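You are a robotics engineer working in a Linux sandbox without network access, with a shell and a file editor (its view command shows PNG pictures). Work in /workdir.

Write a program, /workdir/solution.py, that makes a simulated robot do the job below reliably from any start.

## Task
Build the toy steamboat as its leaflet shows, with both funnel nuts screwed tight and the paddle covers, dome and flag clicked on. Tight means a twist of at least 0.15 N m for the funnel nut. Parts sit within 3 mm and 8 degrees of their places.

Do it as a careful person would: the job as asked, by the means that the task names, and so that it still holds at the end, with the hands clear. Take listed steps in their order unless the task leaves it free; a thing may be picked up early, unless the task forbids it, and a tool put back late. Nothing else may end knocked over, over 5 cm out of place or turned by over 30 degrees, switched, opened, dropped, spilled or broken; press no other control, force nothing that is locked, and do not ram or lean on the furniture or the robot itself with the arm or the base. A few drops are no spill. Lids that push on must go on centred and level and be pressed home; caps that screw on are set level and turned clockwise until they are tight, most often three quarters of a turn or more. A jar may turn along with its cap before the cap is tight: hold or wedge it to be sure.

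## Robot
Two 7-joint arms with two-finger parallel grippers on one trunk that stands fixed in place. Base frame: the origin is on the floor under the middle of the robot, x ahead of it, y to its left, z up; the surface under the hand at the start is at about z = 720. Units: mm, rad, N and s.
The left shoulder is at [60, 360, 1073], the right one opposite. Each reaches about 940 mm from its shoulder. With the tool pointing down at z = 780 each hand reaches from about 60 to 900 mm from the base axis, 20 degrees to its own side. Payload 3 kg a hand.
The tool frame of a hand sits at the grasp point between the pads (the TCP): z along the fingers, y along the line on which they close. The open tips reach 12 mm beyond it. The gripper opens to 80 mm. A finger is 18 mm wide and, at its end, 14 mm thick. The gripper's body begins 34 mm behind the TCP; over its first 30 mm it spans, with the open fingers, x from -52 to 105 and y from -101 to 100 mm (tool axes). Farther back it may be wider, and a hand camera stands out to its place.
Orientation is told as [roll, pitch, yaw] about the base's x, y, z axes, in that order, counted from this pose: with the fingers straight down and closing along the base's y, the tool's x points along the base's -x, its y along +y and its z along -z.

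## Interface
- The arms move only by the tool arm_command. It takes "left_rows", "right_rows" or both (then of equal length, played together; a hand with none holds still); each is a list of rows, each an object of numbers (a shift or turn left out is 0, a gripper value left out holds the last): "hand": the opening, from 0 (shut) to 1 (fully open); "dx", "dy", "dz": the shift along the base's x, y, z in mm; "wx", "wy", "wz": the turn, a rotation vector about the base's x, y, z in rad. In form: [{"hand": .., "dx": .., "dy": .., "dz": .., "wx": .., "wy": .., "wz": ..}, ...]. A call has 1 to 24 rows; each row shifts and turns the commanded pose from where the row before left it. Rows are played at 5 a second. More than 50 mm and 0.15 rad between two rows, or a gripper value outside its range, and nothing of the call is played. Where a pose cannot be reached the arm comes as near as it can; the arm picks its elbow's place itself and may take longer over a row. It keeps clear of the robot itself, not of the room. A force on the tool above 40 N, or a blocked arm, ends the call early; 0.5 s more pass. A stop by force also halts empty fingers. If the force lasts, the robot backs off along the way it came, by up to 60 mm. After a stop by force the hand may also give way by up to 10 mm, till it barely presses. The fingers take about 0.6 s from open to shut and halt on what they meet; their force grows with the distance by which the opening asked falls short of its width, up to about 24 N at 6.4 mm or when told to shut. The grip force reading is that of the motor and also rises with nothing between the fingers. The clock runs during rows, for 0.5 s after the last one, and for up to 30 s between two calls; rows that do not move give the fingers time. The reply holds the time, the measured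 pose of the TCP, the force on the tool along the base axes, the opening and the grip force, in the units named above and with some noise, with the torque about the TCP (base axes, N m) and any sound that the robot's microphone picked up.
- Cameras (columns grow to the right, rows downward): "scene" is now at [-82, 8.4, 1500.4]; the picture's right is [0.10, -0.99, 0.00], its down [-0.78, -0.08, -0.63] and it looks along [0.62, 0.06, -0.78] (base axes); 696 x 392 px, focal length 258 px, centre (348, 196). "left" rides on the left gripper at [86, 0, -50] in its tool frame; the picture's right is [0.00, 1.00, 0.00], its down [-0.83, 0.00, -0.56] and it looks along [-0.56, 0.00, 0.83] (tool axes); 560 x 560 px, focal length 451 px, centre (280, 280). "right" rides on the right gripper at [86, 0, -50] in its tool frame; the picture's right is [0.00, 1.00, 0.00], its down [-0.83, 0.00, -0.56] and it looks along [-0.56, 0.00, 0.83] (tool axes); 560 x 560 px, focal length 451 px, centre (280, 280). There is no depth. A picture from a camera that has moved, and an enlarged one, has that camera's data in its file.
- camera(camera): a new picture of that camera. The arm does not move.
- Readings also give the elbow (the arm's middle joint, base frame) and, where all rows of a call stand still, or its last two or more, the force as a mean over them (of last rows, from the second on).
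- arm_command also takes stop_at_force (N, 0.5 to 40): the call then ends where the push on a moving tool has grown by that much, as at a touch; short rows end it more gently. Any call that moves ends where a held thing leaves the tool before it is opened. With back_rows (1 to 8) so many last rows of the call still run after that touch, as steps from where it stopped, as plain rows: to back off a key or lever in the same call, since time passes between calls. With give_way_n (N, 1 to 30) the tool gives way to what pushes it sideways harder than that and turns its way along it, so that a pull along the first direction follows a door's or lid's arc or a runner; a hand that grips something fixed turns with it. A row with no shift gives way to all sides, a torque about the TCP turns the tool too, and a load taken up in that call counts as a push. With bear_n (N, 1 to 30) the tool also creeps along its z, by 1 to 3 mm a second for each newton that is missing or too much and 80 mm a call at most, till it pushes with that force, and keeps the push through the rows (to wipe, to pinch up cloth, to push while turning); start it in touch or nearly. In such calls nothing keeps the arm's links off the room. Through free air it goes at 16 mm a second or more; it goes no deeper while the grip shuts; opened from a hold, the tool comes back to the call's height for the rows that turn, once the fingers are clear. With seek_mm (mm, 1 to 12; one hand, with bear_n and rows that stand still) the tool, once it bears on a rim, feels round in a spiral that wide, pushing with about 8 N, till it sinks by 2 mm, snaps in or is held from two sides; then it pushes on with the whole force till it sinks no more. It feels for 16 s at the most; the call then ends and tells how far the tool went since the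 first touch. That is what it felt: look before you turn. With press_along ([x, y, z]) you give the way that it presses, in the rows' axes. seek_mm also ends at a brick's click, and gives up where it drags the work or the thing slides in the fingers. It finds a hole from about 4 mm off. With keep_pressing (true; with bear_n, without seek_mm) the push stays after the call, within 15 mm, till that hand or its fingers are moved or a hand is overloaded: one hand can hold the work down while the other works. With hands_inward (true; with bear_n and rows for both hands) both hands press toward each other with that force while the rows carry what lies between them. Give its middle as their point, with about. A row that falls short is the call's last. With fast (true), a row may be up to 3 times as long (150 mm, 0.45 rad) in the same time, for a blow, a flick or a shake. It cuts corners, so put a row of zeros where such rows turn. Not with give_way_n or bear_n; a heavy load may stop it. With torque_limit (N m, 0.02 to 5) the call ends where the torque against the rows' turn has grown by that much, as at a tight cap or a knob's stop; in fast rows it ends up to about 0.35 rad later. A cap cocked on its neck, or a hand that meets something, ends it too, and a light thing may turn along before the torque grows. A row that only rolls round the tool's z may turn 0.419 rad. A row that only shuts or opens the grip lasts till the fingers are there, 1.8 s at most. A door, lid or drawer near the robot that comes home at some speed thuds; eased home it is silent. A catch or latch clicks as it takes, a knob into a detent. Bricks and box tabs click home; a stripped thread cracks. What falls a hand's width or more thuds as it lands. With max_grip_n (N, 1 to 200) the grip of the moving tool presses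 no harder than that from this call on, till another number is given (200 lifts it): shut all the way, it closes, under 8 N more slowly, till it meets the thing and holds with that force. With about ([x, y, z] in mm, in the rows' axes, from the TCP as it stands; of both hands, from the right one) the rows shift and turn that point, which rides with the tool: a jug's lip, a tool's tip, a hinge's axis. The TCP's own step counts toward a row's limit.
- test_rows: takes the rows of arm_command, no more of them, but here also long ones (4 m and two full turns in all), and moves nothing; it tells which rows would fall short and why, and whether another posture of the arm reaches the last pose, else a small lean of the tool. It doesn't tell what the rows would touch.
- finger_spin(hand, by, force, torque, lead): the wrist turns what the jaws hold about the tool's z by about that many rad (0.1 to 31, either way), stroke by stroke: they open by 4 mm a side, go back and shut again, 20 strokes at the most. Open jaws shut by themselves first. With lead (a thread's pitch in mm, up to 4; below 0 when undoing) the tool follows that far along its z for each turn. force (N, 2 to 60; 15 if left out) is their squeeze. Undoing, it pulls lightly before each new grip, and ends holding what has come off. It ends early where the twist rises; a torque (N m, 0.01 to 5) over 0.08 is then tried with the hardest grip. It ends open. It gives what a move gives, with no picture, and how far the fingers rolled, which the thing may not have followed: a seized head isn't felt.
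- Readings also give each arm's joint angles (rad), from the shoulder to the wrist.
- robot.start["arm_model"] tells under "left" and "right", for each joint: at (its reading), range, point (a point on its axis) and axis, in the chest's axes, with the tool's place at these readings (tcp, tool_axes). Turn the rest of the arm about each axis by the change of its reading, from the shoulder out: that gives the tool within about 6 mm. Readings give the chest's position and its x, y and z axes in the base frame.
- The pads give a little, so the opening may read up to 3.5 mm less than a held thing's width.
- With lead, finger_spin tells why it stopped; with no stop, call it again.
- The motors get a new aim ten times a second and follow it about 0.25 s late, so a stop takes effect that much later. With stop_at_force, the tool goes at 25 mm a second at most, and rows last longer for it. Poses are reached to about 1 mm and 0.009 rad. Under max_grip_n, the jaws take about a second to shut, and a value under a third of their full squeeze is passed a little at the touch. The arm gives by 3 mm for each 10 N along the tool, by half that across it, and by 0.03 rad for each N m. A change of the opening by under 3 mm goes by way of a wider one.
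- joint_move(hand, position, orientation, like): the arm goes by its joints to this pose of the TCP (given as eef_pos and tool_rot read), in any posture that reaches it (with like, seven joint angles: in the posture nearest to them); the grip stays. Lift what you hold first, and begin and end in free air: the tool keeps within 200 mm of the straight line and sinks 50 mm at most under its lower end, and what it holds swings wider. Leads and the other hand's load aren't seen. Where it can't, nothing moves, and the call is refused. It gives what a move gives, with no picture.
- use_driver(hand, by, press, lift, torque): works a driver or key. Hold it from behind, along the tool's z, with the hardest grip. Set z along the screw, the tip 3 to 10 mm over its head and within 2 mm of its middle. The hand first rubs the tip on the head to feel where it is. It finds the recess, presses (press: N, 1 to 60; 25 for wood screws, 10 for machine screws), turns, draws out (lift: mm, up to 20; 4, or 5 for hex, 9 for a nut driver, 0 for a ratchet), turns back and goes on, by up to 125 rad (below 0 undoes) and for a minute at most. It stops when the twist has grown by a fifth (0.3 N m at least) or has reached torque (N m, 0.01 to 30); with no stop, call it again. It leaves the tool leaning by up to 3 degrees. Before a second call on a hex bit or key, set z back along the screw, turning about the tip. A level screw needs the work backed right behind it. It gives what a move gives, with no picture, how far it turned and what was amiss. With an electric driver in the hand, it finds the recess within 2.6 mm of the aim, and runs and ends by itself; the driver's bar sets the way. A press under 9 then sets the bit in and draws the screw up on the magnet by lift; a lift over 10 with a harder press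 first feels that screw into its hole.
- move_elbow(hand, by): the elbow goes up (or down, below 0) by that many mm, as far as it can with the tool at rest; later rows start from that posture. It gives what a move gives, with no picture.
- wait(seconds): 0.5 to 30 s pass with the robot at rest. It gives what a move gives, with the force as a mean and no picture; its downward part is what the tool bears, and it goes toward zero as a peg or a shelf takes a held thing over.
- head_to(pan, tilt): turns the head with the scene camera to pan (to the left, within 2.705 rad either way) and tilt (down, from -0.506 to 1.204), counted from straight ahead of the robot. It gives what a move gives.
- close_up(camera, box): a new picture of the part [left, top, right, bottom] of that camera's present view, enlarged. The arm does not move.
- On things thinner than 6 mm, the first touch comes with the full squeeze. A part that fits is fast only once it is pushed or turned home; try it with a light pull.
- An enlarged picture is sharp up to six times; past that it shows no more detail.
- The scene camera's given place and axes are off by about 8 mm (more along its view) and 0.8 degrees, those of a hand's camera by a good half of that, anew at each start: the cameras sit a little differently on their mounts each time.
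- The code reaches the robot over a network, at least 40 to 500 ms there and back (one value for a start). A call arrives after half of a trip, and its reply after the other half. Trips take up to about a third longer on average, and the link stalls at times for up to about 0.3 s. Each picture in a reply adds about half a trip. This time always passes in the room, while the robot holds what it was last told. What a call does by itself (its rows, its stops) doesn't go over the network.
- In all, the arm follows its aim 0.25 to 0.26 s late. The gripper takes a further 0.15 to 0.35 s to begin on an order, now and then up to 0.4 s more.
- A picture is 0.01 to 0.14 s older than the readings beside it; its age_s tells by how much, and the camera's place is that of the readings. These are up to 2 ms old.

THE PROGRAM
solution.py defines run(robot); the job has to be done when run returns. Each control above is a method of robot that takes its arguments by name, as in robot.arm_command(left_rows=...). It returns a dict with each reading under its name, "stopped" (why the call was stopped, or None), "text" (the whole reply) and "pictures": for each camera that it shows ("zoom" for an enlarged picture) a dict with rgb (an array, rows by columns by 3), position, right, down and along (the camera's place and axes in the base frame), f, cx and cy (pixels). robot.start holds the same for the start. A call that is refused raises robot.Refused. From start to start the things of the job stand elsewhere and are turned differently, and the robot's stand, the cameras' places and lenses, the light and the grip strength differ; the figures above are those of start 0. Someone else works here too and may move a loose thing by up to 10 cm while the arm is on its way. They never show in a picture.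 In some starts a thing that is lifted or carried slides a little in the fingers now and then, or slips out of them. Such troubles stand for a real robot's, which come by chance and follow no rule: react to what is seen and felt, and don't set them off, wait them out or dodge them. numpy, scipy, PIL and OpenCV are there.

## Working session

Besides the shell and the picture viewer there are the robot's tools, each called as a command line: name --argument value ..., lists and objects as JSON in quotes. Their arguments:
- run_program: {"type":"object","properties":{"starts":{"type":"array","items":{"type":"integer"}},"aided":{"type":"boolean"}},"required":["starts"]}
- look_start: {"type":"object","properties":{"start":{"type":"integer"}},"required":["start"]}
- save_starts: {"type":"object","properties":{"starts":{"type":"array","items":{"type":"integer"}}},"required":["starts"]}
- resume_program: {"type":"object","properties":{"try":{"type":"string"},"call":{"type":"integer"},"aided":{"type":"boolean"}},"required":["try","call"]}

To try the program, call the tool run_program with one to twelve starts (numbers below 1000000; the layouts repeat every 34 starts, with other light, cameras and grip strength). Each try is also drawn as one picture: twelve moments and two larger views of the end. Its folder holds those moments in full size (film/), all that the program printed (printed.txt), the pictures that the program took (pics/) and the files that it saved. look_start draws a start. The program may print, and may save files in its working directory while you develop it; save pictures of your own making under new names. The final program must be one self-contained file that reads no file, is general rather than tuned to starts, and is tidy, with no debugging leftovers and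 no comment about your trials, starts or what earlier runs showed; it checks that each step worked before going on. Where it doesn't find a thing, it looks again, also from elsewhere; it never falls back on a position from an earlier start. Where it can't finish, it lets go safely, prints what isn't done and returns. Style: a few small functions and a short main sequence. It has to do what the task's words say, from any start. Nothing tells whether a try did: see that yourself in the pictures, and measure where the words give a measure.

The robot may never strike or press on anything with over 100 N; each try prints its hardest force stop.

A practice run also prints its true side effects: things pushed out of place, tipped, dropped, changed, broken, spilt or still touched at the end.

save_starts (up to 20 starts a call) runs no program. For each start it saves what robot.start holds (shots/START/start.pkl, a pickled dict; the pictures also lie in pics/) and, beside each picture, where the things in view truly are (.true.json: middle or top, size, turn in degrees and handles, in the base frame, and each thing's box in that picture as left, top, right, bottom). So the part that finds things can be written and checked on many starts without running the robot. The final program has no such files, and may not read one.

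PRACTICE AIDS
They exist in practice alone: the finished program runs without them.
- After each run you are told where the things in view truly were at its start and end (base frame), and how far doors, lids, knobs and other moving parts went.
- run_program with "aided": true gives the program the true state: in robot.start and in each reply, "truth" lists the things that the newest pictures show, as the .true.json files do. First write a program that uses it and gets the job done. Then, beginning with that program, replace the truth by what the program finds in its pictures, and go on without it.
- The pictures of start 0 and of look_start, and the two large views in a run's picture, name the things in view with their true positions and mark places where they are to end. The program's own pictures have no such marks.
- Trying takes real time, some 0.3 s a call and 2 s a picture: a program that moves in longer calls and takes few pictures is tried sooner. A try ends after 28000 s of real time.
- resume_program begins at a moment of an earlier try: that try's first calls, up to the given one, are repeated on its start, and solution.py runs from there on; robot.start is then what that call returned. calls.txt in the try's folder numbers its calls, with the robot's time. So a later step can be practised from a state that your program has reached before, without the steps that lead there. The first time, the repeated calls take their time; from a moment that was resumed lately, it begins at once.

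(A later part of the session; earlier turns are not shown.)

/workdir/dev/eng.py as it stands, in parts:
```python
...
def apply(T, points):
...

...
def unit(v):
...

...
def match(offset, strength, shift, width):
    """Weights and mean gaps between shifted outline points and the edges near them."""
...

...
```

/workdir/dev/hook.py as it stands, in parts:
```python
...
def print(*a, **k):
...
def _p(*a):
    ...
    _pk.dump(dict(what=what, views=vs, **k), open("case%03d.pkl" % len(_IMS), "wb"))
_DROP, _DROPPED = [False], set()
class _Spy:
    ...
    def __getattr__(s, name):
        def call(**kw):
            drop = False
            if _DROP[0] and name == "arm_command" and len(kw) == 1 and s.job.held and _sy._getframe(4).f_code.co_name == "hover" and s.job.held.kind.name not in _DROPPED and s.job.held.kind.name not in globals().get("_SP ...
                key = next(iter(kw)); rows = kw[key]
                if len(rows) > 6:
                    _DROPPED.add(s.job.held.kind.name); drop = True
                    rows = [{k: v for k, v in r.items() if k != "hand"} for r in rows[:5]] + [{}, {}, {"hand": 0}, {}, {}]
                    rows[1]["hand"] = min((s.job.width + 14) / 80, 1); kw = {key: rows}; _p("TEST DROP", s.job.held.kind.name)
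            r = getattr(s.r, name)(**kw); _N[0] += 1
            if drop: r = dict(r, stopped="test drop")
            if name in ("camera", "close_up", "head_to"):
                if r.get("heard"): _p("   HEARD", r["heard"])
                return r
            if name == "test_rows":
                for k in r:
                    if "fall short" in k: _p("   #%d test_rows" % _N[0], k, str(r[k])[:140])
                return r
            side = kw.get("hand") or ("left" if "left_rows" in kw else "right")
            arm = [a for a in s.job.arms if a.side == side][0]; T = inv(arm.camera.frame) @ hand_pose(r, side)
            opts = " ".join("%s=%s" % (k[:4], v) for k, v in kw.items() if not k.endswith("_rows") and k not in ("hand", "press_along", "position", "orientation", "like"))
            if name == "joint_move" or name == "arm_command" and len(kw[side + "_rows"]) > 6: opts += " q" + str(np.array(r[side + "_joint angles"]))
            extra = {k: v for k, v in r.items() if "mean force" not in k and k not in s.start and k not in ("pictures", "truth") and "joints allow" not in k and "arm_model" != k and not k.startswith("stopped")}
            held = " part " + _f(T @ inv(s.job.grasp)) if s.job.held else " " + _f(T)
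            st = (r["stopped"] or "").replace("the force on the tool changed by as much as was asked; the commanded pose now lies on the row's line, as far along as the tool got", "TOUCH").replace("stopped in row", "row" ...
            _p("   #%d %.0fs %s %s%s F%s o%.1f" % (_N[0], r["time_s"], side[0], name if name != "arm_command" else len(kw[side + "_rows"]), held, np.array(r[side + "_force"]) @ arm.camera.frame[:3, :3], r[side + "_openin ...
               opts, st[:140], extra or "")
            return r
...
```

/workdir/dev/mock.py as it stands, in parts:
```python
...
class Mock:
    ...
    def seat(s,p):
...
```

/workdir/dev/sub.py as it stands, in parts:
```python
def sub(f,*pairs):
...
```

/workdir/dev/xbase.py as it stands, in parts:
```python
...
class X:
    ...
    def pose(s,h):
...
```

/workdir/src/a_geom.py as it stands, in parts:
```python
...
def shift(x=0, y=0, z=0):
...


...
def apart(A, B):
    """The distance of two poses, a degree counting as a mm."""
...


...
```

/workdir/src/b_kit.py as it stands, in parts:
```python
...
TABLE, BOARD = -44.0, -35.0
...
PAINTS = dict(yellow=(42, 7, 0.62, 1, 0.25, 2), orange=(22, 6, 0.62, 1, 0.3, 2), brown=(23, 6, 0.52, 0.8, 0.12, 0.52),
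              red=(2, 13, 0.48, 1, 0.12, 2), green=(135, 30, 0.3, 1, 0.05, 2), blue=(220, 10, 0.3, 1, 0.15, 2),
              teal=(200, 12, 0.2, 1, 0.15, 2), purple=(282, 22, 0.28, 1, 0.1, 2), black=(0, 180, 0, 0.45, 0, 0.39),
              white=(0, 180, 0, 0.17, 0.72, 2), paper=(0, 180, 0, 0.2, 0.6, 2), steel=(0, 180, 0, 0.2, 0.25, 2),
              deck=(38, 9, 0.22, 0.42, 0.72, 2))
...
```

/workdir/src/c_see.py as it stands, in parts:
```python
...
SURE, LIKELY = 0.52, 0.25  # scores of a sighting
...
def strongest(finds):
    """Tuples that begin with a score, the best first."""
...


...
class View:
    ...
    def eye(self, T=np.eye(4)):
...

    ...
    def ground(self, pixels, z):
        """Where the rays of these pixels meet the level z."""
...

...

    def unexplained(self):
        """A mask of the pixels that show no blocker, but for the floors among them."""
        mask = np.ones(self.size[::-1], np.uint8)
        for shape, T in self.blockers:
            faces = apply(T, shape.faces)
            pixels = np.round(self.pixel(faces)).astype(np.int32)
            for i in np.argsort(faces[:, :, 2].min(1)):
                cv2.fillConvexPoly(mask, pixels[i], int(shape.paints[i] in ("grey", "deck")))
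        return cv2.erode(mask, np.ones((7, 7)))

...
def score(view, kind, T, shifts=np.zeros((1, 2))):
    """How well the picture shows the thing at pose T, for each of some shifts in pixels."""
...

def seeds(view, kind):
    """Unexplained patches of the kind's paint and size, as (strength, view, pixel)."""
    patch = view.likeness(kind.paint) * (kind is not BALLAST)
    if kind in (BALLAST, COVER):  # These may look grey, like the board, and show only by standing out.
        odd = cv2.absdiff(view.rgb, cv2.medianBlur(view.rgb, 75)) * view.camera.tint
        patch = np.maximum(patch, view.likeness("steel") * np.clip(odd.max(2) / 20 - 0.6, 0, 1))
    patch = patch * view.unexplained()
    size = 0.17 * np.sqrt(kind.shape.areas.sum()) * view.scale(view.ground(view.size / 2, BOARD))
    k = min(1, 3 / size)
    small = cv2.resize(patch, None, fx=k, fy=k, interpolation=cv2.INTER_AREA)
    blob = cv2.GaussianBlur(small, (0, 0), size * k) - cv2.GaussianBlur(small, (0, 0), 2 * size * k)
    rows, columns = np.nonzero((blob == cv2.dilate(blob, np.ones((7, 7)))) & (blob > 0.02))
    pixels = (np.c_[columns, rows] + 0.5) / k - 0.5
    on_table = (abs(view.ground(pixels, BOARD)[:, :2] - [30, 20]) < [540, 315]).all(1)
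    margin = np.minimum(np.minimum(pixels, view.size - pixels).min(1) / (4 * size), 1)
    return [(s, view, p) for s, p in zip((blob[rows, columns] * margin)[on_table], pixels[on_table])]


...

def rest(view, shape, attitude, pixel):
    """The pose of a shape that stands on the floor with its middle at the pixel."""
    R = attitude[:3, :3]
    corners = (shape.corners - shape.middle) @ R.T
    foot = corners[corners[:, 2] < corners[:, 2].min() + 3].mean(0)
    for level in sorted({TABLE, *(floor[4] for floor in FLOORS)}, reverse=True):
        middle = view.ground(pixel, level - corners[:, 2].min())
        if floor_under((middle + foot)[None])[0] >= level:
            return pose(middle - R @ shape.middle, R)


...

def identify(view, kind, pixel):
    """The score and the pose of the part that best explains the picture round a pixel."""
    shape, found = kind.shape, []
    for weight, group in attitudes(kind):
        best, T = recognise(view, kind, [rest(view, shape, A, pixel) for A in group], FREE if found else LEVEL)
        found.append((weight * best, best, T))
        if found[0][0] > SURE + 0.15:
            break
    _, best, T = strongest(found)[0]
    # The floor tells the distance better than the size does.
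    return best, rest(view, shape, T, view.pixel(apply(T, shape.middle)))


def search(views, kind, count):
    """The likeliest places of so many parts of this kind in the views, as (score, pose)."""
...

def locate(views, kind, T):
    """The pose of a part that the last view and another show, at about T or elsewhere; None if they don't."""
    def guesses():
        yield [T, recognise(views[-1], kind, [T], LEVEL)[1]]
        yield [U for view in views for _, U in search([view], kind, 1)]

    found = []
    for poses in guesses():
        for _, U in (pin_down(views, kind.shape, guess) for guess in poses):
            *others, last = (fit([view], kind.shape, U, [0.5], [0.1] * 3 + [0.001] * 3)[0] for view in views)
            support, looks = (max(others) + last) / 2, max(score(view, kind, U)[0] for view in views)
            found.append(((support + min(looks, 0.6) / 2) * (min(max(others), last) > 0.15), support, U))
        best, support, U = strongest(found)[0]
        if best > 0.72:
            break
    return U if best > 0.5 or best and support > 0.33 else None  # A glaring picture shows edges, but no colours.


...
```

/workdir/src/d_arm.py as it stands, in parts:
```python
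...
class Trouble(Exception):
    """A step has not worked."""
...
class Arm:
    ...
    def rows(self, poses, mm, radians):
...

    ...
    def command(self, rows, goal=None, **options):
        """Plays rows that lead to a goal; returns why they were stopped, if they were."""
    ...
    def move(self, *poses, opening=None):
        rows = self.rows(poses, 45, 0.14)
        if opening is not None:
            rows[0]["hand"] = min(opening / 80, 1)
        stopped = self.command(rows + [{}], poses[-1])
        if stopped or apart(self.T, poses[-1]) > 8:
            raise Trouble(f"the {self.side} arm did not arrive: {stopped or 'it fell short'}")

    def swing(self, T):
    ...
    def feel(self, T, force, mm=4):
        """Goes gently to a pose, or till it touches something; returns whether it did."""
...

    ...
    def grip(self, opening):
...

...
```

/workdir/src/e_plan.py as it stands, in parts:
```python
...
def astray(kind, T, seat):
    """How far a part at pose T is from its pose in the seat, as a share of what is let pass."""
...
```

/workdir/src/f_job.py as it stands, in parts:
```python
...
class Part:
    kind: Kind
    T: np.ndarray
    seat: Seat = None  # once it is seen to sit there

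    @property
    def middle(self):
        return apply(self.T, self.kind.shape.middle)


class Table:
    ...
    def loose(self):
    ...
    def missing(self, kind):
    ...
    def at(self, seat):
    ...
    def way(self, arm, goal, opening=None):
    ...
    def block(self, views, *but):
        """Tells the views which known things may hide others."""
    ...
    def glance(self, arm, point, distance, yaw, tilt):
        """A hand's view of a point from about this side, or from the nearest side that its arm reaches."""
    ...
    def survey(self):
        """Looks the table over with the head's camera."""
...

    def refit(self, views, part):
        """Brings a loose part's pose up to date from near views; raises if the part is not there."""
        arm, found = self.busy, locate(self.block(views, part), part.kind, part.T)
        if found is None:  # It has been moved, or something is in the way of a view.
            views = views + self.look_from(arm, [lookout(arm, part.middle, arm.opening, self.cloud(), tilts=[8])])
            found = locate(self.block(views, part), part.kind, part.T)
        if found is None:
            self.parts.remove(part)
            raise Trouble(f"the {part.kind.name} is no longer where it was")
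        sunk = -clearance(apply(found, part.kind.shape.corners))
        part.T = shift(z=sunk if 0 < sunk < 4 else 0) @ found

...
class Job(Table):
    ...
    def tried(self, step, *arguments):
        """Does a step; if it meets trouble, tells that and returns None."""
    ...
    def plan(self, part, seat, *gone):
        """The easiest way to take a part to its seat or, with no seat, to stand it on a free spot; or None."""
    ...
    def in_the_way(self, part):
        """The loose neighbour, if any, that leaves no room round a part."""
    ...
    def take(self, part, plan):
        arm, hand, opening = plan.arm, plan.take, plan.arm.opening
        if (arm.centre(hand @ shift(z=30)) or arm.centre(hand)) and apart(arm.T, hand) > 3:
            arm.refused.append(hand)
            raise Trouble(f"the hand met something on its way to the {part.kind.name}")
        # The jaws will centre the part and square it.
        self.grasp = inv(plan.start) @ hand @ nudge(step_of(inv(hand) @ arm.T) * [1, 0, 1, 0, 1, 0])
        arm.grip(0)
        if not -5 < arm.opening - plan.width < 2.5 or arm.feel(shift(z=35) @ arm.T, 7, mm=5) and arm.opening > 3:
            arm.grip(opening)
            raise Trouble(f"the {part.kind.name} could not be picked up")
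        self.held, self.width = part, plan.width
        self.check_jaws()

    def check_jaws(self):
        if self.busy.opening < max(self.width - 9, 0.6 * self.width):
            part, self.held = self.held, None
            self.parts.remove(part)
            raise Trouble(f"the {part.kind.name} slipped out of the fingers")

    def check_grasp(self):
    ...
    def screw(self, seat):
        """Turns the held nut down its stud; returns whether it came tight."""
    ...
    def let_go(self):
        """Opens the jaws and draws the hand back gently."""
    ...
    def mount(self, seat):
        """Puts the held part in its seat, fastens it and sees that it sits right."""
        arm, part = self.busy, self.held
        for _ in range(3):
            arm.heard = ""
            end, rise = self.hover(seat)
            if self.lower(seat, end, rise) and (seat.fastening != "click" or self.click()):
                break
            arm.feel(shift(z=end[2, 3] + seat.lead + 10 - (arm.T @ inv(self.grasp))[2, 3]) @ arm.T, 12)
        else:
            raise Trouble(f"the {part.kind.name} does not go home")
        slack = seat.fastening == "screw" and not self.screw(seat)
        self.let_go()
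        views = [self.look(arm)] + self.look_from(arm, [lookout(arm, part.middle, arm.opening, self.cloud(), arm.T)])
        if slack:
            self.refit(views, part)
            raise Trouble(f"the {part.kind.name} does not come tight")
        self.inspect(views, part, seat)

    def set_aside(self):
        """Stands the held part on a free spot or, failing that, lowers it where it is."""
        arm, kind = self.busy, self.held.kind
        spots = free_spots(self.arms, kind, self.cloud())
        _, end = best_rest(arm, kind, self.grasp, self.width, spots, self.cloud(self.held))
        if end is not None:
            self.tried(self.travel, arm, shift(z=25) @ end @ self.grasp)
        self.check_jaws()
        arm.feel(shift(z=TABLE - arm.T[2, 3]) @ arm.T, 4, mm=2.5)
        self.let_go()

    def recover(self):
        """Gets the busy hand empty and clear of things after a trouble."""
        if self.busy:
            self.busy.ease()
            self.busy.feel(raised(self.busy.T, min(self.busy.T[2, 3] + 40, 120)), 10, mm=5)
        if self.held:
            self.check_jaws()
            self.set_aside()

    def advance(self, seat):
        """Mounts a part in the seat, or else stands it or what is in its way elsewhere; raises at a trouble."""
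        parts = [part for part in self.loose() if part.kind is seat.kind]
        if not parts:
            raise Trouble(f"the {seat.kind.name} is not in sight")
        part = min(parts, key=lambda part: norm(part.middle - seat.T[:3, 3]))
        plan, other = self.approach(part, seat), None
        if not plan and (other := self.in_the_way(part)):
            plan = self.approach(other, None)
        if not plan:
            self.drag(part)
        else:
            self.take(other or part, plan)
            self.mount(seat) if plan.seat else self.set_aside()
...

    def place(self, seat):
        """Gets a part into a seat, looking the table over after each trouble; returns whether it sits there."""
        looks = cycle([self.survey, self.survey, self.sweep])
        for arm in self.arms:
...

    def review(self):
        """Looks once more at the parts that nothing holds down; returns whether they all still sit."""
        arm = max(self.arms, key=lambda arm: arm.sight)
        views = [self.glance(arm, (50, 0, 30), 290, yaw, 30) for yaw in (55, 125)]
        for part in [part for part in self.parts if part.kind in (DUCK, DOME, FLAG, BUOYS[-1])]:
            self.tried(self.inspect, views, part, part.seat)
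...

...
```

View /workdir/m.png

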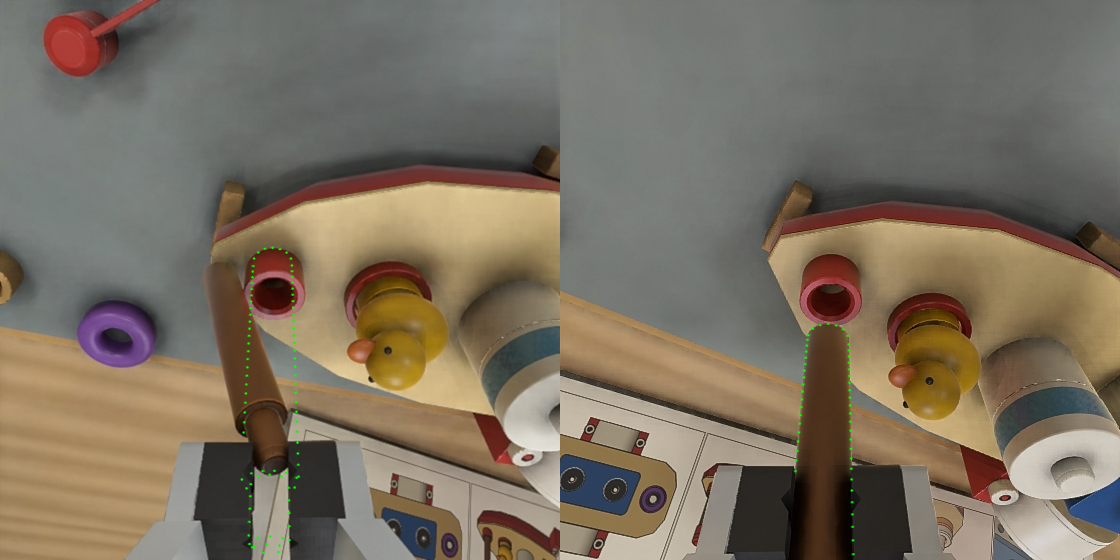

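```bash
cd /workdir; grep -m1 -B9 -A3 "it fell short" runs/022_start16/log.txt | cut -c1-260; grep -c "it fell short" runs/02[12]*/log.txt | grep -v ":0"; grep -h "^PRINT" runs/02[12]*/log.txt | sed 's/row [0-9]*//' | cut -c1-90 | sort | uniq -c | sort -rn; grep -l "TEST DROP mast" runs/020*/log.txt
```

```text
PRINT the mast is not in sight
   #642 1394s r 12 [352.0 -199.9 215.6 | -19.4 0.1 90] F[-0.5  0.2 -0.2] o79.6  q[-0.3 -0.6  0.6  2.8  0.4  1.3 -0. ]  
   #646 1398s r 9 [347.5 43.2 222.6 | -19.4 0.2 90] F[-0.3  0.4  0.3] o79.6  q[-0.4  0.3  0.7  2.  -0.1  1.3  0.3]  
   #650 1403s r 11 [131.3 -202.5 214.8 | -19.0 0.2 90] F[-0.3  0.3  0.7] o79.6  q[-0.2 -0.2  1.   2.4  0.5  1.1  0.5]  
   #654 1408s r 9 [131.1 50.6 221.8 | -19.0 0.0 90] F[-0.1  0.2  0.1] o79.6  q[-0.1  0.6  0.8  1.6 -0.2  1.4  0.7]  
   #657 1412s r 10 [148.7 -135.5 217.4 | 0.3 -0.3 135] F[0.7 0.1 0.9] o79.6  q[-0.3 -0.3  1.   2.5  0.3  0.8 -0.3]  
   #658 1415s r joint_move [694.6 -151.1 316.8 | -0.0 0.1 110] F[-0.2 -0.2 -0.4] o79.6  q[-0.6 -0.5  0.   2.5  0.   1.1 -1. ]  
   #661 1420s l 13 [-85.6 -206.5 217.7 | -19.3 -0.0 90] F[ 0.3 -0.8  0. ] o80.2  q[-0.3 -0.6  0.8  2.7  0.5  1.3  0.1]  
   #665 1424s l 9 [-94.1 54.4 217.4 | -19.3 -0.0 90] F[0.3 0.1 0.6] o80.2  q[-0.4  0.4  0.8  1.9 -0.2  1.3  0.4]  
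PRINT the left arm did not arrive: it fell short
PRINT the mast is not in sight
   #666 1425s l 1 [-94.1 54.2 217.7 | -19.3 -0.0 90] F[-1.1  0.7 -0.3] o80.2 stop=10  
   #668 1428s l 10 [-150.4 -133.1 220.3 | -0.1 -0.1 45] F[-0.4 -0.7 -0.2] o80.2  q[-0.3 -0.6  0.7  2.8  0.5  0.9 -0.8]  
runs/022_start16/log.txt:2
     13 PRINT the flag does not go home
     12 PRINT The steamboat is built.
      8 PRINT the mast is not in sight
      5 PRINT the mast is no longer where it was
      4 PRINT the left arm did not arrive: stopped in  (left hand): the held thing left the tool; 
      3 PRINT the funnel nut is not in sight
      2 PRINT the roof slipped out of the fingers
      2 PRINT the left arm did not arrive: it fell short
      2 PRINT the ballast slipped out of the fingers
      1 PRINT the white lifebuoy slipped out of the fingers
      1 PRINT the right arm did not arrive: stopped in  (right hand): the held thing left the tool
      1 PRINT the paddle wheel could not be picked up
      1 PRINT the paddle cover slipped out of the fingers
      1 PRINT the mast slipped out of the fingers
      1 PRINT the hand met something on its way to the funnel nut
      1 PRINT the hand met something on its way to the duck
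      1 PRINT the funnel slipped out of the fingers
      1 PRINT the funnel nut is no longer where it was
      1 PRINT the flag slipped out of the fingers
      1 PRINT the fingers did not meet the flag
      1 PRINT the cabin slipped out of the fingers
      1 PRINT the ballast is not in sight
      1 PRINT Not done: mast, flag
      1 PRINT Not done: flag
```

```bash
cd /workdir; python - <<'P'
import glob,re,collections
D=collections.defaultdict(list)
for f in glob.glob('runs/0(19|2)*/log.txt')+glob.glob('runs/019*/log.txt')+glob.glob('runs/02*/log.txt'):
    key=None;cur=[]
    for l in open(f):
        m=re.match(r' plan (.*?) (seat|aside) .* w(\d+) ',l)
        if m or l.startswith('PRINT') or l.startswith('TEST'):
            if cur: D[key].append((cur[0],min(cur)))
            cur=[]; key=(m.group(1).split()[-1],int(m.group(3))) if m else None
        m=re.search(r' part \[.* o([\d.]+)',l)
        if m and key and 'finger_spin' not in l: cur.append(float(m.group(1)))
for k,v in sorted(D.items()): print(k,len(v),sorted(b for a,b in v)[:5],max(b for a,b in v))
P
grep -B7 "hand met" runs/022_start9/log.txt | sed 's/q\[[^]]*\]//' | cut -c1-150; sed -n '/== seat 9/,/== seat 11/p' runs/022_start9/log.txt | grep "refit"; awk '/dragged to/{f=1} f&&/refit/{print; f=0}' runs/022_start1/log.txt | cut -c1-140; grep -B4 "did not meet" runs/022_start1/log.txt | sed 's/q\[[^]]*\]//' | cut -c1-150
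```

```text
('ballast', 27) 31 [0.1, 0.2, 26.4, 26.5, 26.5] 27.2
('cabin', 52) 27 [0.0, 51.0, 51.0, 51.0, 51.1] 51.9
('cover', 31) 47 [30.0, 30.1, 30.2, 30.3, 30.3] 30.9
('dome', 44) 23 [41.0, 41.2, 41.3, 41.3, 41.3] 43.1
('duck', 25) 16 [24.0, 24.2, 24.3, 24.3, 24.3] 24.6
('duck', 26) 6 [26.1, 26.2, 26.3, 26.4, 26.6] 26.7
('duck', 29) 4 [25.5, 26.7, 27.0, 27.1] 27.1
('flag', 16) 37 [14.0, 14.4, 14.4, 14.5, 14.6] 15.6
('flag', 23) 14 [22.4, 22.5, 22.5, 22.6, 22.6] 22.8
('flag', 40) 2 [38.7, 39.1] 39.1
('funnel', 24) 54 [0.0, 22.4, 22.5, 22.5, 22.6] 23.8
('lifebuoy', 35) 68 [0.0, 32.3, 32.5, 32.5, 32.6] 34.6
('mast', 12) 23 [6.4, 10.9, 10.9, 11.0, 11.0] 11.6
('nut', 30) 42 [28.1, 28.3, 28.4, 28.4, 28.4] 29.4
('roof', 56) 22 [0.3, 54.9, 54.9, 55.0, 55.0] 55.5
('wheel', 16) 56 [14.9, 15.0, 15.0, 15.0, 15.0] 15.8
('wheel', 46) 1 [46.3] 46.3
('wheelhouse', 38) 24 [36.2, 36.4, 36.5, 36.5, 36.5] 37.2
   #340 420s l 11 [143.1 -215.5 45.3 | 0.2 0.5 -30] F[ 0.9 -0.8 -0. ] o45.2    
   #343 423s l 11 [139.8 -213.2 30.0 | 0.1 0.1 30] F[-0.4  0.5  0.9] o45.2    
 refit funnel nut  [140.3 -213.1 -36.1 | -0.0 0.0 -5] moved 1.6 sup 0.61 sc 0.01 0.18 img 29
 plan funnel nut seat  left take [140.3 -213.1 -20.5 | -0.0 0.0 30] put [-28.5 0.1 83.1 | -0.0 -0.0 30] w30 0.0s
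   #346 428s l 4 [139.7 -213.3 30.0 | 0.1 0.1 30] F[-0.5  0.6 -0.2] o45.2   
   #347 429s l 6 [140.4 -213.2 9.0 | 0.1 0.0 30] F[-0.2 -0.5 -0.3] o45.2 stop=5  
   #348 431s l 8 [140.3 -212.9 1.7 | 0.1 0.2 30] F[-0.9  0.1 -0.1] o45.2 stop=5  row 4 (left hand): TOUCH 
PRINT the hand met something on its way to the funnel nut
 refit funnel nut  [140.3 -213.1 -36.1 | -0.0 0.0 -5] moved 1.6 sup 0.61 sc 0.01 0.18 img 29
 refit funnel nut  [139.8 -213.1 -35.4 | -0.0 -0.0 -4] moved 1.2 sup 0.68 sc 0.06 0.00 img 31
 refit funnel nut  [235.2 -264.0 -44.8 | -0.0 0.0 -4] moved 1.7 sup 0.66 sc 0.63 0.46 img 34
 refit ballast  [232.3 36.5 -36.0 | 0.0 0.0 7] moved 35.5 sup 0.49 sc 0.69 0.62 img 2
 refit funnel  [-64.3 -163.8 -24.0 | -23.4 86.9 95] moved 18.4 sup 0.58 sc 0.78 0.75 img 25
 refit funnel nut  [141.6 -264.7 -44.9 | -0.0 -0.0 8] moved 1.1 sup 0.64 sc 0.75 0.52 img 33
 refit dome  [268.8 -234.3 -36.7 | 0.0 0.0 4] moved 34.4 sup 0.52 sc 0.87 0.78 img 49
 refit flag  [231.5 -96.5 -28.1 | -35.7 95.9 48] moved 33.0 sup 0.36 sc 0.70 0.56 img 54
 plan flag aside  NONE 0.0s
 plan flag aside ['purple lifebuoy', 'orange lifebuoy', 'white lifebuoy'] NONE 0.0s
   #627 1100s r 4 [253.9 -103.9 43.2 | 0.1 -0.0 120] F[ 0.8 -0.4 -0.2] o0.2   
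   #628 1104s r 18 [253.2 -103.9 0.5 | 0.1 -0.0 120] F[-0.6 -0.8 -0.3] o0.2 stop=3   
PRINT the fingers did not meet the flag
```

```bash
cd /workdir; python - <<'P'
import glob,re
for f in sorted(glob.glob('runs/01[479]*/log.txt')+glob.glob('runs/02*/log.txt')):
    L=open(f).read().split('\n'); tg=None; test=False; prev_o=80; t=0; last=''
    for i,l in enumerate(L):
        m=re.match(r'   #\d+ (\d+)s \w (\w+) (part )?\[([^|]*)\|.* o(-?[\d.]+)',l)
        if m:
            o=float(m.group(5))
            if m.group(2)=='3' and o<prev_o-3 and o>3 and not m.group(3): tg=int(m.group(1)); test=False; tl=None; n=0
            elif tg and not tl:
                n+=1
                if o<prev_o-3 or 'left the tool' in l: tl=(t-tg,int(m.group(1))-tg,n,m.group(4))
            t=int(m.group(1)); prev_o=o
        if 'TEST DROP' in l: test=True
        if 'slipped out' in l and not test:
            k=l.split(' slipped')[0].split()[-1]; s=next((x for x in L[i:] if x.startswith('survey')),'')
            print(f[5:-8],k,'lost between s',tl,'->',re.findall(k+r' -?\d+ -?\d+ t\d+',s))
        m=re.match(r' in hand (.*) slip \[(\S+) (\S+) (\S+) \| (\S+) (\S+)',l)
        if m and (abs(float(m.group(4)))>2.5 or abs(float(m.group(6)))>4): print('   ',f[5:-8],'slide',l[9:75])
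P
```

```text
    014_start3 slide paddle cover slip [3.7 0.0 -2.8 | 0.1 -0.5 0.1] sup 0.31 hull off 
    017_start0 slide paddle wheel slip [-3.9 0.0 -1.2 | -0.1 -8.7 -0] sup 0.57 sc 0.57 
017_start0 cover lost between s (2, 5, 2, '-38.3 41.7 101.6 ') -> ['cover -185 -45 t1', 'cover -331 -122 t0']
    017_start14 slide paddle wheel slip [-0.0 0.1 2.6 | -0.1 0.4 -0] sup 0.61 sc 0.71 im
    017_start14 slide paddle wheel slip [-3.2 0.4 1.9 | -0.3 -9.3 0] sup 0.62 sc 0.74 im
    017_start14 slide paddle wheel slip [-0.1 0.5 -3.3 | -0.6 -0.2 -0] sup 0.58 sc 0.70 
    017_start14 slide paddle wheel slip [-3.0 0.6 1.6 | -0.9 -9.2 1] sup 0.65 sc 0.75 im
    017_start14 slide paddle wheel slip [0.3 -0.0 4.1 | 0.2 0.4 -0] sup 0.62 sc 0.69 img
    017_start14 slide paddle wheel slip [-2.6 0.3 -0.1 | -0.1 -9.6 -0] sup 0.66 sc 0.69 
    017_start3 slide paddle wheel slip [3.7 0.7 -4.5 | 0.4 0.9 -0] sup 0.56 sc 0.69 img
017_start3 flag lost between s (3, 5, 2, '263.9 22.9 62.7 ') -> ['flag 301 43 t0']
    017_start4 slide paddle wheel slip [2.8 0.2 0.2 | -0.3 9.2 0] sup 0.54 sc 0.65 img 
    017_start4 slide paddle wheel slip [-4.1 0.0 -0.7 | -1.0 -8.9 0] sup 0.59 sc 0.60 i
    017_start4 slide paddle wheel slip [-3.7 -0.2 -1.1 | 0.0 -8.9 -0] sup 0.56 sc 0.64 
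    017_start4 slide wheelhouse slip [0.1 -0.2 -4.6 | 0.0 -0.5 -0] sup 0.56 sc 0.17 img
    017_start4 slide dome slip [1.0 0.3 -2.7 | 0.2 4.9 -0] sup 0.54 sc 0.69 img 52
    017_start6 slide paddle wheel slip [-1.3 0.3 1.3 | 0.3 -10.5 -0] sup 0.58 sc 0.77 i
    017_start6 slide paddle wheel slip [1.8 0.3 -3.6 | -0.5 -0.4 0] sup 0.57 sc 0.70 im
    019_start14 slide paddle cover slip [5.3 0.1 -13.7 | 0.2 7.2 -0] sup 0.32 sc 0.00 im
019_start19 cover lost between s (4, 6, 3, '-296.8 -85.2 27.7 ') -> []
    019_start19 slide purple lifebuoy slip [1.8 0.3 -2.6 | 0.3 -1.0 -0] sup 0.53 sc 0.67
020_start10 ballast lost between s (0, 2, 1, '-219.1 48.7 20.2 ') -> ['ballast -218 46 t0']
    020_start13 slide white lifebuoy slip [3.6 0.6 1.0 | 0.1 15.0 -0] sup 0.51 sc 0.23 i
021_start10 ballast lost between s (2, 5, 2, '284.4 -151.8 20.0 ') -> ['ballast 309 -164 t0']
    021_start10 slide funnel slip [-0.1 0.8 -3.4 | 0.0 -0.1 0] sup 0.68 sc 0.65 img 29
    021_start10 slide white lifebuoy slip [-0.6 -0.1 -3.9 | -0.1 2.2 0] sup 0.57 sc 0.16
021_start5 roof lost between s (2, 5, 2, '0.1 -4.4 102.3 ') -> ['roof 24 -153 t0']
021_start5 funnel lost between s (2, 6, 2, '-0.9 -14.8 108.0 ') -> ['funnel -149 -83 t0']
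021_start7 cover lost between s (0, 2, 1, '-278.6 -41.7 13.8 ') -> ['cover -277 -40 t8']
022_start12 ballast lost between s (2, 7, 2, '-2.6 -0.9 26.5 ') -> ['ballast 0 0 t0']
022_start12 roof lost between s (0, 2, 1, '32.1 -217.9 20.6 ') -> ['roof 33 -217 t0']
    022_start16 slide paddle wheel slip [3.8 0.8 -5.2 | -0.3 -0.0 -0] sup 0.57 sc 0.55 i
022_start16 cabin lost between s (0, 3, 1, '65.4 -131.2 28.9 ') -> ['cabin 41 -130 t0']
    022_start16 slide mast slip [-1.7 -0.2 -16.8 | 0.3 10.9 0] sup 0.18 sc 0.11 img 43
022_start16 mast lost between s (2, 4, 2, '175.6 -0.6 29.1 ') -> ['mast -29 -78 t90']
022_start16 flag lost between s (0, 2, 1, '141.5 -128.4 15.7 ') -> ['flag 131 -125 t0']
    022_start16 slide orange lifebuoy slip [0.8 -0.4 1.0 | -1.4 -4.5 -0] sup 0.54 sc 0.6
022_start16 lifebuoy lost between s (3, 6, 2, '164.4 -96.1 48.6 ') -> []
    022_start16 slide purple lifebuoy slip [-0.2 -0.3 -2.7 | -0.1 -0.5 -0] sup 0.50 sc 0
    022_start8 slide purple lifebuoy slip [1.0 -0.3 -0.4 | -0.6 -5.2 0] sup 0.47 sc 0.6
```

```bash
cd /workdir; export OMP_NUM_THREADS=1; rm -rf /tmp/src_v4; cp -r src /tmp/src_v4; python - <<'P'
exec(open('/workdir/dev/sub.py').read())
sub('c_see.py',
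('''    def unexplained(self):
        """A mask of the pixels that show no blocker, but for the floors among them."""''','''    def unexplained(self, beds):
        """A mask of the pixels that show no blocker, but for faces with the paints that a part may lie on."""'''),
('''int(shape.paints[i] in ("grey", "deck")))''','''int(shape.paints[i] in beds))'''),
('''def seeds(view, kind):''','''def seeds(view, kind, beds=("grey", "deck")):'''),
('''view.unexplained()''','''view.unexplained(beds)'''),
('''def rest(view, shape, attitude, pixel):
    """The pose of a shape that stands on the floor with its middle at the pixel."""''','''def rest(view, shape, attitude, pixel, z=None):
    """The pose of a shape that has its middle at the pixel, and stands on the floor or has it at the height z."""'''),
('''        middle = view.ground(pixel, level - corners[:, 2].min())
''','''        middle = view.ground(pixel, level - corners[:, 2].min() if z is None else z)
'''),
('''def identify(view, kind, pixel):''','''def identify(view, kind, pixel, z=None):'''),
('''[rest(view, shape, A, pixel) for A in group]''','''[rest(view, shape, A, pixel, z) for A in group]'''),
('''view.pixel(apply(T, shape.middle)))


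def search''','''view.pixel(apply(T, shape.middle)), z)


def search'''),
('''def locate(views, kind, T):''','''def perches(kind, a, b):
    """Poses of a part that may lie on others, from patches of its paint that two views show at one spot."""
    beds, levels, pairs = {"grey", *PAINTS} - {kind.paint, "paper"}, np.arange(TABLE, 110, 2), []
    for (s, _, p), (t, _, q) in product(*(strongest(seeds(view, kind, beds))[:8] for view in (a, b))):
        gaps = norm(a.ground(p, levels[:, None]) - b.ground(q, levels[:, None]), axis=1)
        if gaps.min() < kind.shape.radius / 2:
            pairs.append((min(s, t), q, levels[gaps.argmin()]))
    for _, pixel, z in strongest(pairs)[:4]:
        _, T = identify(b, kind, pixel, z)
        ray = unit(b.eye() - apply(T, kind.shape.middle))
        yield max((pose(mm * ray) @ T for mm in range(-20, 21, 2)), key=lambda U: score(a, kind, U)[0])


def locate(views, kind, T):'''),
('''        yield [U for view in views for _, U in search([view], kind, 1)]
''','''        yield [U for view in views for _, U in search([view], kind, 1)]
        yield [U for view in views[:-1] for U in perches(kind, view, views[-1])]
'''))
sub('d_arm.py',('''        stopped = self.command(rows + [{}], poses[-1])
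        if stopped or''','''        stopped = self.command(rows + [{}], poses[-1])
        if not stopped and apart(self.T, poses[-1]) > 6:  # It may still be on its way.
            stopped = self.command([{}] * 3, poses[-1])
        if stopped or'''))
sub('f_job.py',
('''    seat: Seat = None  # once it is seen to sit there
''','''    seat: Seat = None  # once it is seen to sit there
    fast: bool = False  # once it has clicked or come tight
'''),
('''    def refit(self, views, part):''','''    def boat_views(self, x):
        arm = max(self.arms, key=lambda arm: arm.sight)
        return [self.glance(arm, (x, 0, 30), 290, yaw, 30) for yaw in (55, 125)]

    def search_boat(self, seat):
        """Looks round a seat for a part that may have fallen on the boat."""
        if not self.missing(seat.kind):
            return self.survey()
        views, part = self.boat_views(seat.T[0, 3]), Part(seat.kind, self.at(seat))
        self.parts.append(part)
        views = self.refit(views, part)
        if max(score(view, part.kind, part.T)[0] for view in views) < LIKELY:
            self.parts.remove(part)

    def refit(self, views, part):'''),
('''        if not -5 < arm.opening - plan.width < 2.5 or arm.feel(shift(z=35) @ arm.T, 7, mm=5) and arm.opening > 3:
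            arm.grip(opening)
''','''        if not -5 < arm.opening - plan.width < 2.5 or arm.feel(shift(z=35) @ arm.T, 7, mm=5) and arm.opening > 3:
            if arm.opening < 1:
                self.parts.remove(part)
            arm.grip(opening)
'''),
('''        if self.busy.opening < max(self.width - 9, 0.6 * self.width):
            part, self.held = self.held, None
            self.parts.remove(part)
            raise Trouble(f"the {part.kind.name} slipped out of the fingers")
''','''        opening, part = self.busy.opening, self.held
        if opening < 1:
            self.held = None
            self.parts.remove(part)
            raise Trouble(f"the {part.kind.name} slipped out of the fingers")
        if opening < max(self.width - 9, 0.75 * self.width):
            top = apply(inv(self.grasp), part.kind.shape.corners)[:, 2].max()
            self.grasp, self.width = self.grasp @ shift(z=top + 10), opening
            raise Trouble(f"the {part.kind.name} hangs in the fingers by its end")
'''),
('''        slack = seat.fastening == "screw" and not self.screw(seat)
        self.let_go()
''','''        part.fast = self.screw(seat) if seat.fastening == "screw" else bool(seat.fastening)
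        self.let_go()
'''),
('''        if slack:
''','''        if seat.fastening and not part.fast:
'''),
('''        arm, kind = self.busy, self.held.kind
        spots''','''        self.check_jaws()
        arm, kind = self.busy, self.held.kind
        spots'''),
('''        if self.held:
            self.check_jaws()
            self.set_aside()
''','''        for _ in range(4):
            if self.held:
                self.tried(self.set_aside)
'''),
('''        parts = [part for part in self.loose() if part.kind is seat.kind]
        if not parts:
            raise Trouble(f"the {seat.kind.name} is not in sight")
''','''        if self.missing(seat.kind):
            raise Trouble(f"a {seat.kind.name} is not in sight")
        parts = [part for part in self.loose() if part.kind is seat.kind]
'''),
('''        if not plan and (other := self.in_the_way(part)):
''','''        if astray(part.kind, part.T, self.at(seat)) < 1 and (part.fast or not seat.fastening):
            part.T, part.seat = self.at(seat), seat
            return True
        if not plan and (other := self.in_the_way(part)):
'''),
('''cycle([self.survey, self.survey, self.sweep])''','''cycle([self.survey, lambda: self.search_boat(seat), self.sweep])'''),
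('''        arm = max(self.arms, key=lambda arm: arm.sight)
        views = [self.glance(arm, (50, 0, 30), 290, yaw, 30) for yaw in (55, 125)]
''','''        views = self.boat_views(50)
'''))
sub('f_job.py',('''        views, part = self.boat_views(seat.T[0, 3]), Part(seat.kind, self.at(seat))
        self.parts.append(part)
        views = self.refit(views, part)
        if max(score(view, part.kind, part.T)[0] for view in views) < LIKELY:
            self.parts.remove(part)
''','''        views = self.block(self.boat_views(seat.T[0, 3]))
        T = locate(views, seat.kind, self.at(seat))
        if T is not None and max(score(view, seat.kind, T)[0] for view in views) > LIKELY:
            self.parts.append(Part(seat.kind, T))
'''),('''        return [self.glance(arm, (x, 0, 30), 290, yaw, 30) for yaw in (55, 125)]
''','''        return [self.glance(arm, (x, 0, 30), 270, yaw, tilt) for yaw, tilt in ((45, 35), (135, 35), (90, 0))]
'''))
s=open('/workdir/dev/hook.py').read()
a='''                if len(rows) > 6:
'''
b='''                if globals().get("_LATE") and len(rows) < 19:
                    _DROPPED.add(s.job.held.kind.name); drop = True; rows = [{k: v for k, v in r.items() if k != "hand"} for r in rows]
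                    k = max(0, len(rows) - 1 - int(_RNG.integers(0, 4))); rows[k]["hand"] = min((s.job.width + 14) / 80, 1); _p("TEST DROP", s.job.held.kind.name, "row", k + 1, "of", len(rows))
                    kw = {key: rows + [{}, {}, {}, {"hand": 0}, {}, {}]}
                elif len(rows) > 6:
'''
assert a in s; s=s.replace(a,b).replace('_DROP, _DROPPED = [False], set()','_DROP, _DROPPED, _RNG = [False], set(), np.random.default_rng()')
open('/workdir/dev/hook.py','w').write(s)
P
sed -n '/== seat 0/,/== seat 1 /p' runs/022_start12/log.txt | grep -v "^   #\|^survey\|^ hull" | cut -c1-150
```

```text
== seat 0 ballast after call 48 cpu 9
 plan ballast seat  left take [-132.8 -268.4 -12.7 | 30.6 10.2 -26] put [0.0 0.0 40.5 | -0.0 -0.0 15] w27 0.7s
 refit ballast  [-136.2 -252.0 -37.8 | 28.6 0.3 -2] moved 2.4 sup 0.54 sc 0.62 0.66 img 1
 plan ballast seat  right take [-136.1 -265.7 -12.0 | 28.6 0.3 -149] put [0.0 0.0 40.5 | 0.0 -0.0 165] w27 0.8s
 refit ballast  [-134.9 -253.3 -38.1 | 28.8 1.4 -5] moved 2.3 sup 0.56 sc 0.59 0.73 img 2
 plan ballast seat  right take [-134.2 -267.0 -12.5 | 28.8 1.4 -147] put [0.0 0.0 40.5 | -0.0 0.0 -165] w27 0.7s
PRINT the ballast slipped out of the fingers
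 plan ballast seat  NONE 0.7s
 plan ballast aside  NONE 0.7s
 refit ballast  [0.7 0.7 0.8 | 0.0 0.0 -10] moved 0.9 sup 0.52 sc 0.88 0.61 img 4
 plan ballast seat  NONE 0.7s
 plan ballast aside  NONE 0.7s
 plan ballast aside ['cabin', 'funnel', 'wheelhouse'] NONE 0.6s
 plan ballast seat  right take [23.2 -38.3 29.3 | 0.0 0.0 120] put [0.0 0.0 40.5 | -0.0 0.0 165] w27 1.1s
 refit ballast  [4.5 1.4 3.5 | -0.0 -0.0 -11] moved 43.9 sup 0.45 sc 0.60 0.59 img 5
 plan ballast seat  NONE 0.7s
 plan ballast aside  left take [10.8 -2.2 30.5 | 32.0 55.4 -30] put [160.0 -155.8 -6.0 | 58.0 -0.0 -90] w27 0.7s
 refit ballast  [3.6 1.9 3.8 | -0.0 -0.0 -13] moved 1.1 sup 0.45 sc 0.34 0.61 img 6
 plan ballast seat  NONE 0.7s
 plan ballast aside  left take [9.8 -1.7 30.9 | 32.0 55.4 -30] put [160.0 -155.8 -6.0 | 58.0 -0.0 -90] w27 0.7s
 plan ballast seat  left take [159.5 -147.7 -3.7 | -6.2 -0.1 0] put [0.0 0.0 40.5 | 0.0 0.0 15] w27 0.6s
 refit ballast  [159.7 -152.4 -36.7 | -0.0 -0.0 -85] moved 5.4 sup 0.48 sc 0.47 0.75 img 7
 plan ballast seat  left take [159.7 -152.4 -6.5 | -0.0 -0.0 0] put [0.0 -0.0 40.5 | 0.0 0.0 -0] w27 0.5s
 in hand ballast slip [-0.2 0.1 -0.7 | 0.0 0.4 -0] sup 0.49 sc 0.35 img 8
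 in hand ballast slip [-0.2 -0.0 0.2 | 0.1 0.3 -0] sup 0.48 sc 0.35 img 9
 INSPECT ballast OK off [-0.1  0.1  0.2] astray 0.09 sup 0.59 sc 0.59 0.75 img 10
== seat 1 paddle wheel after call 174 cpu 31
```

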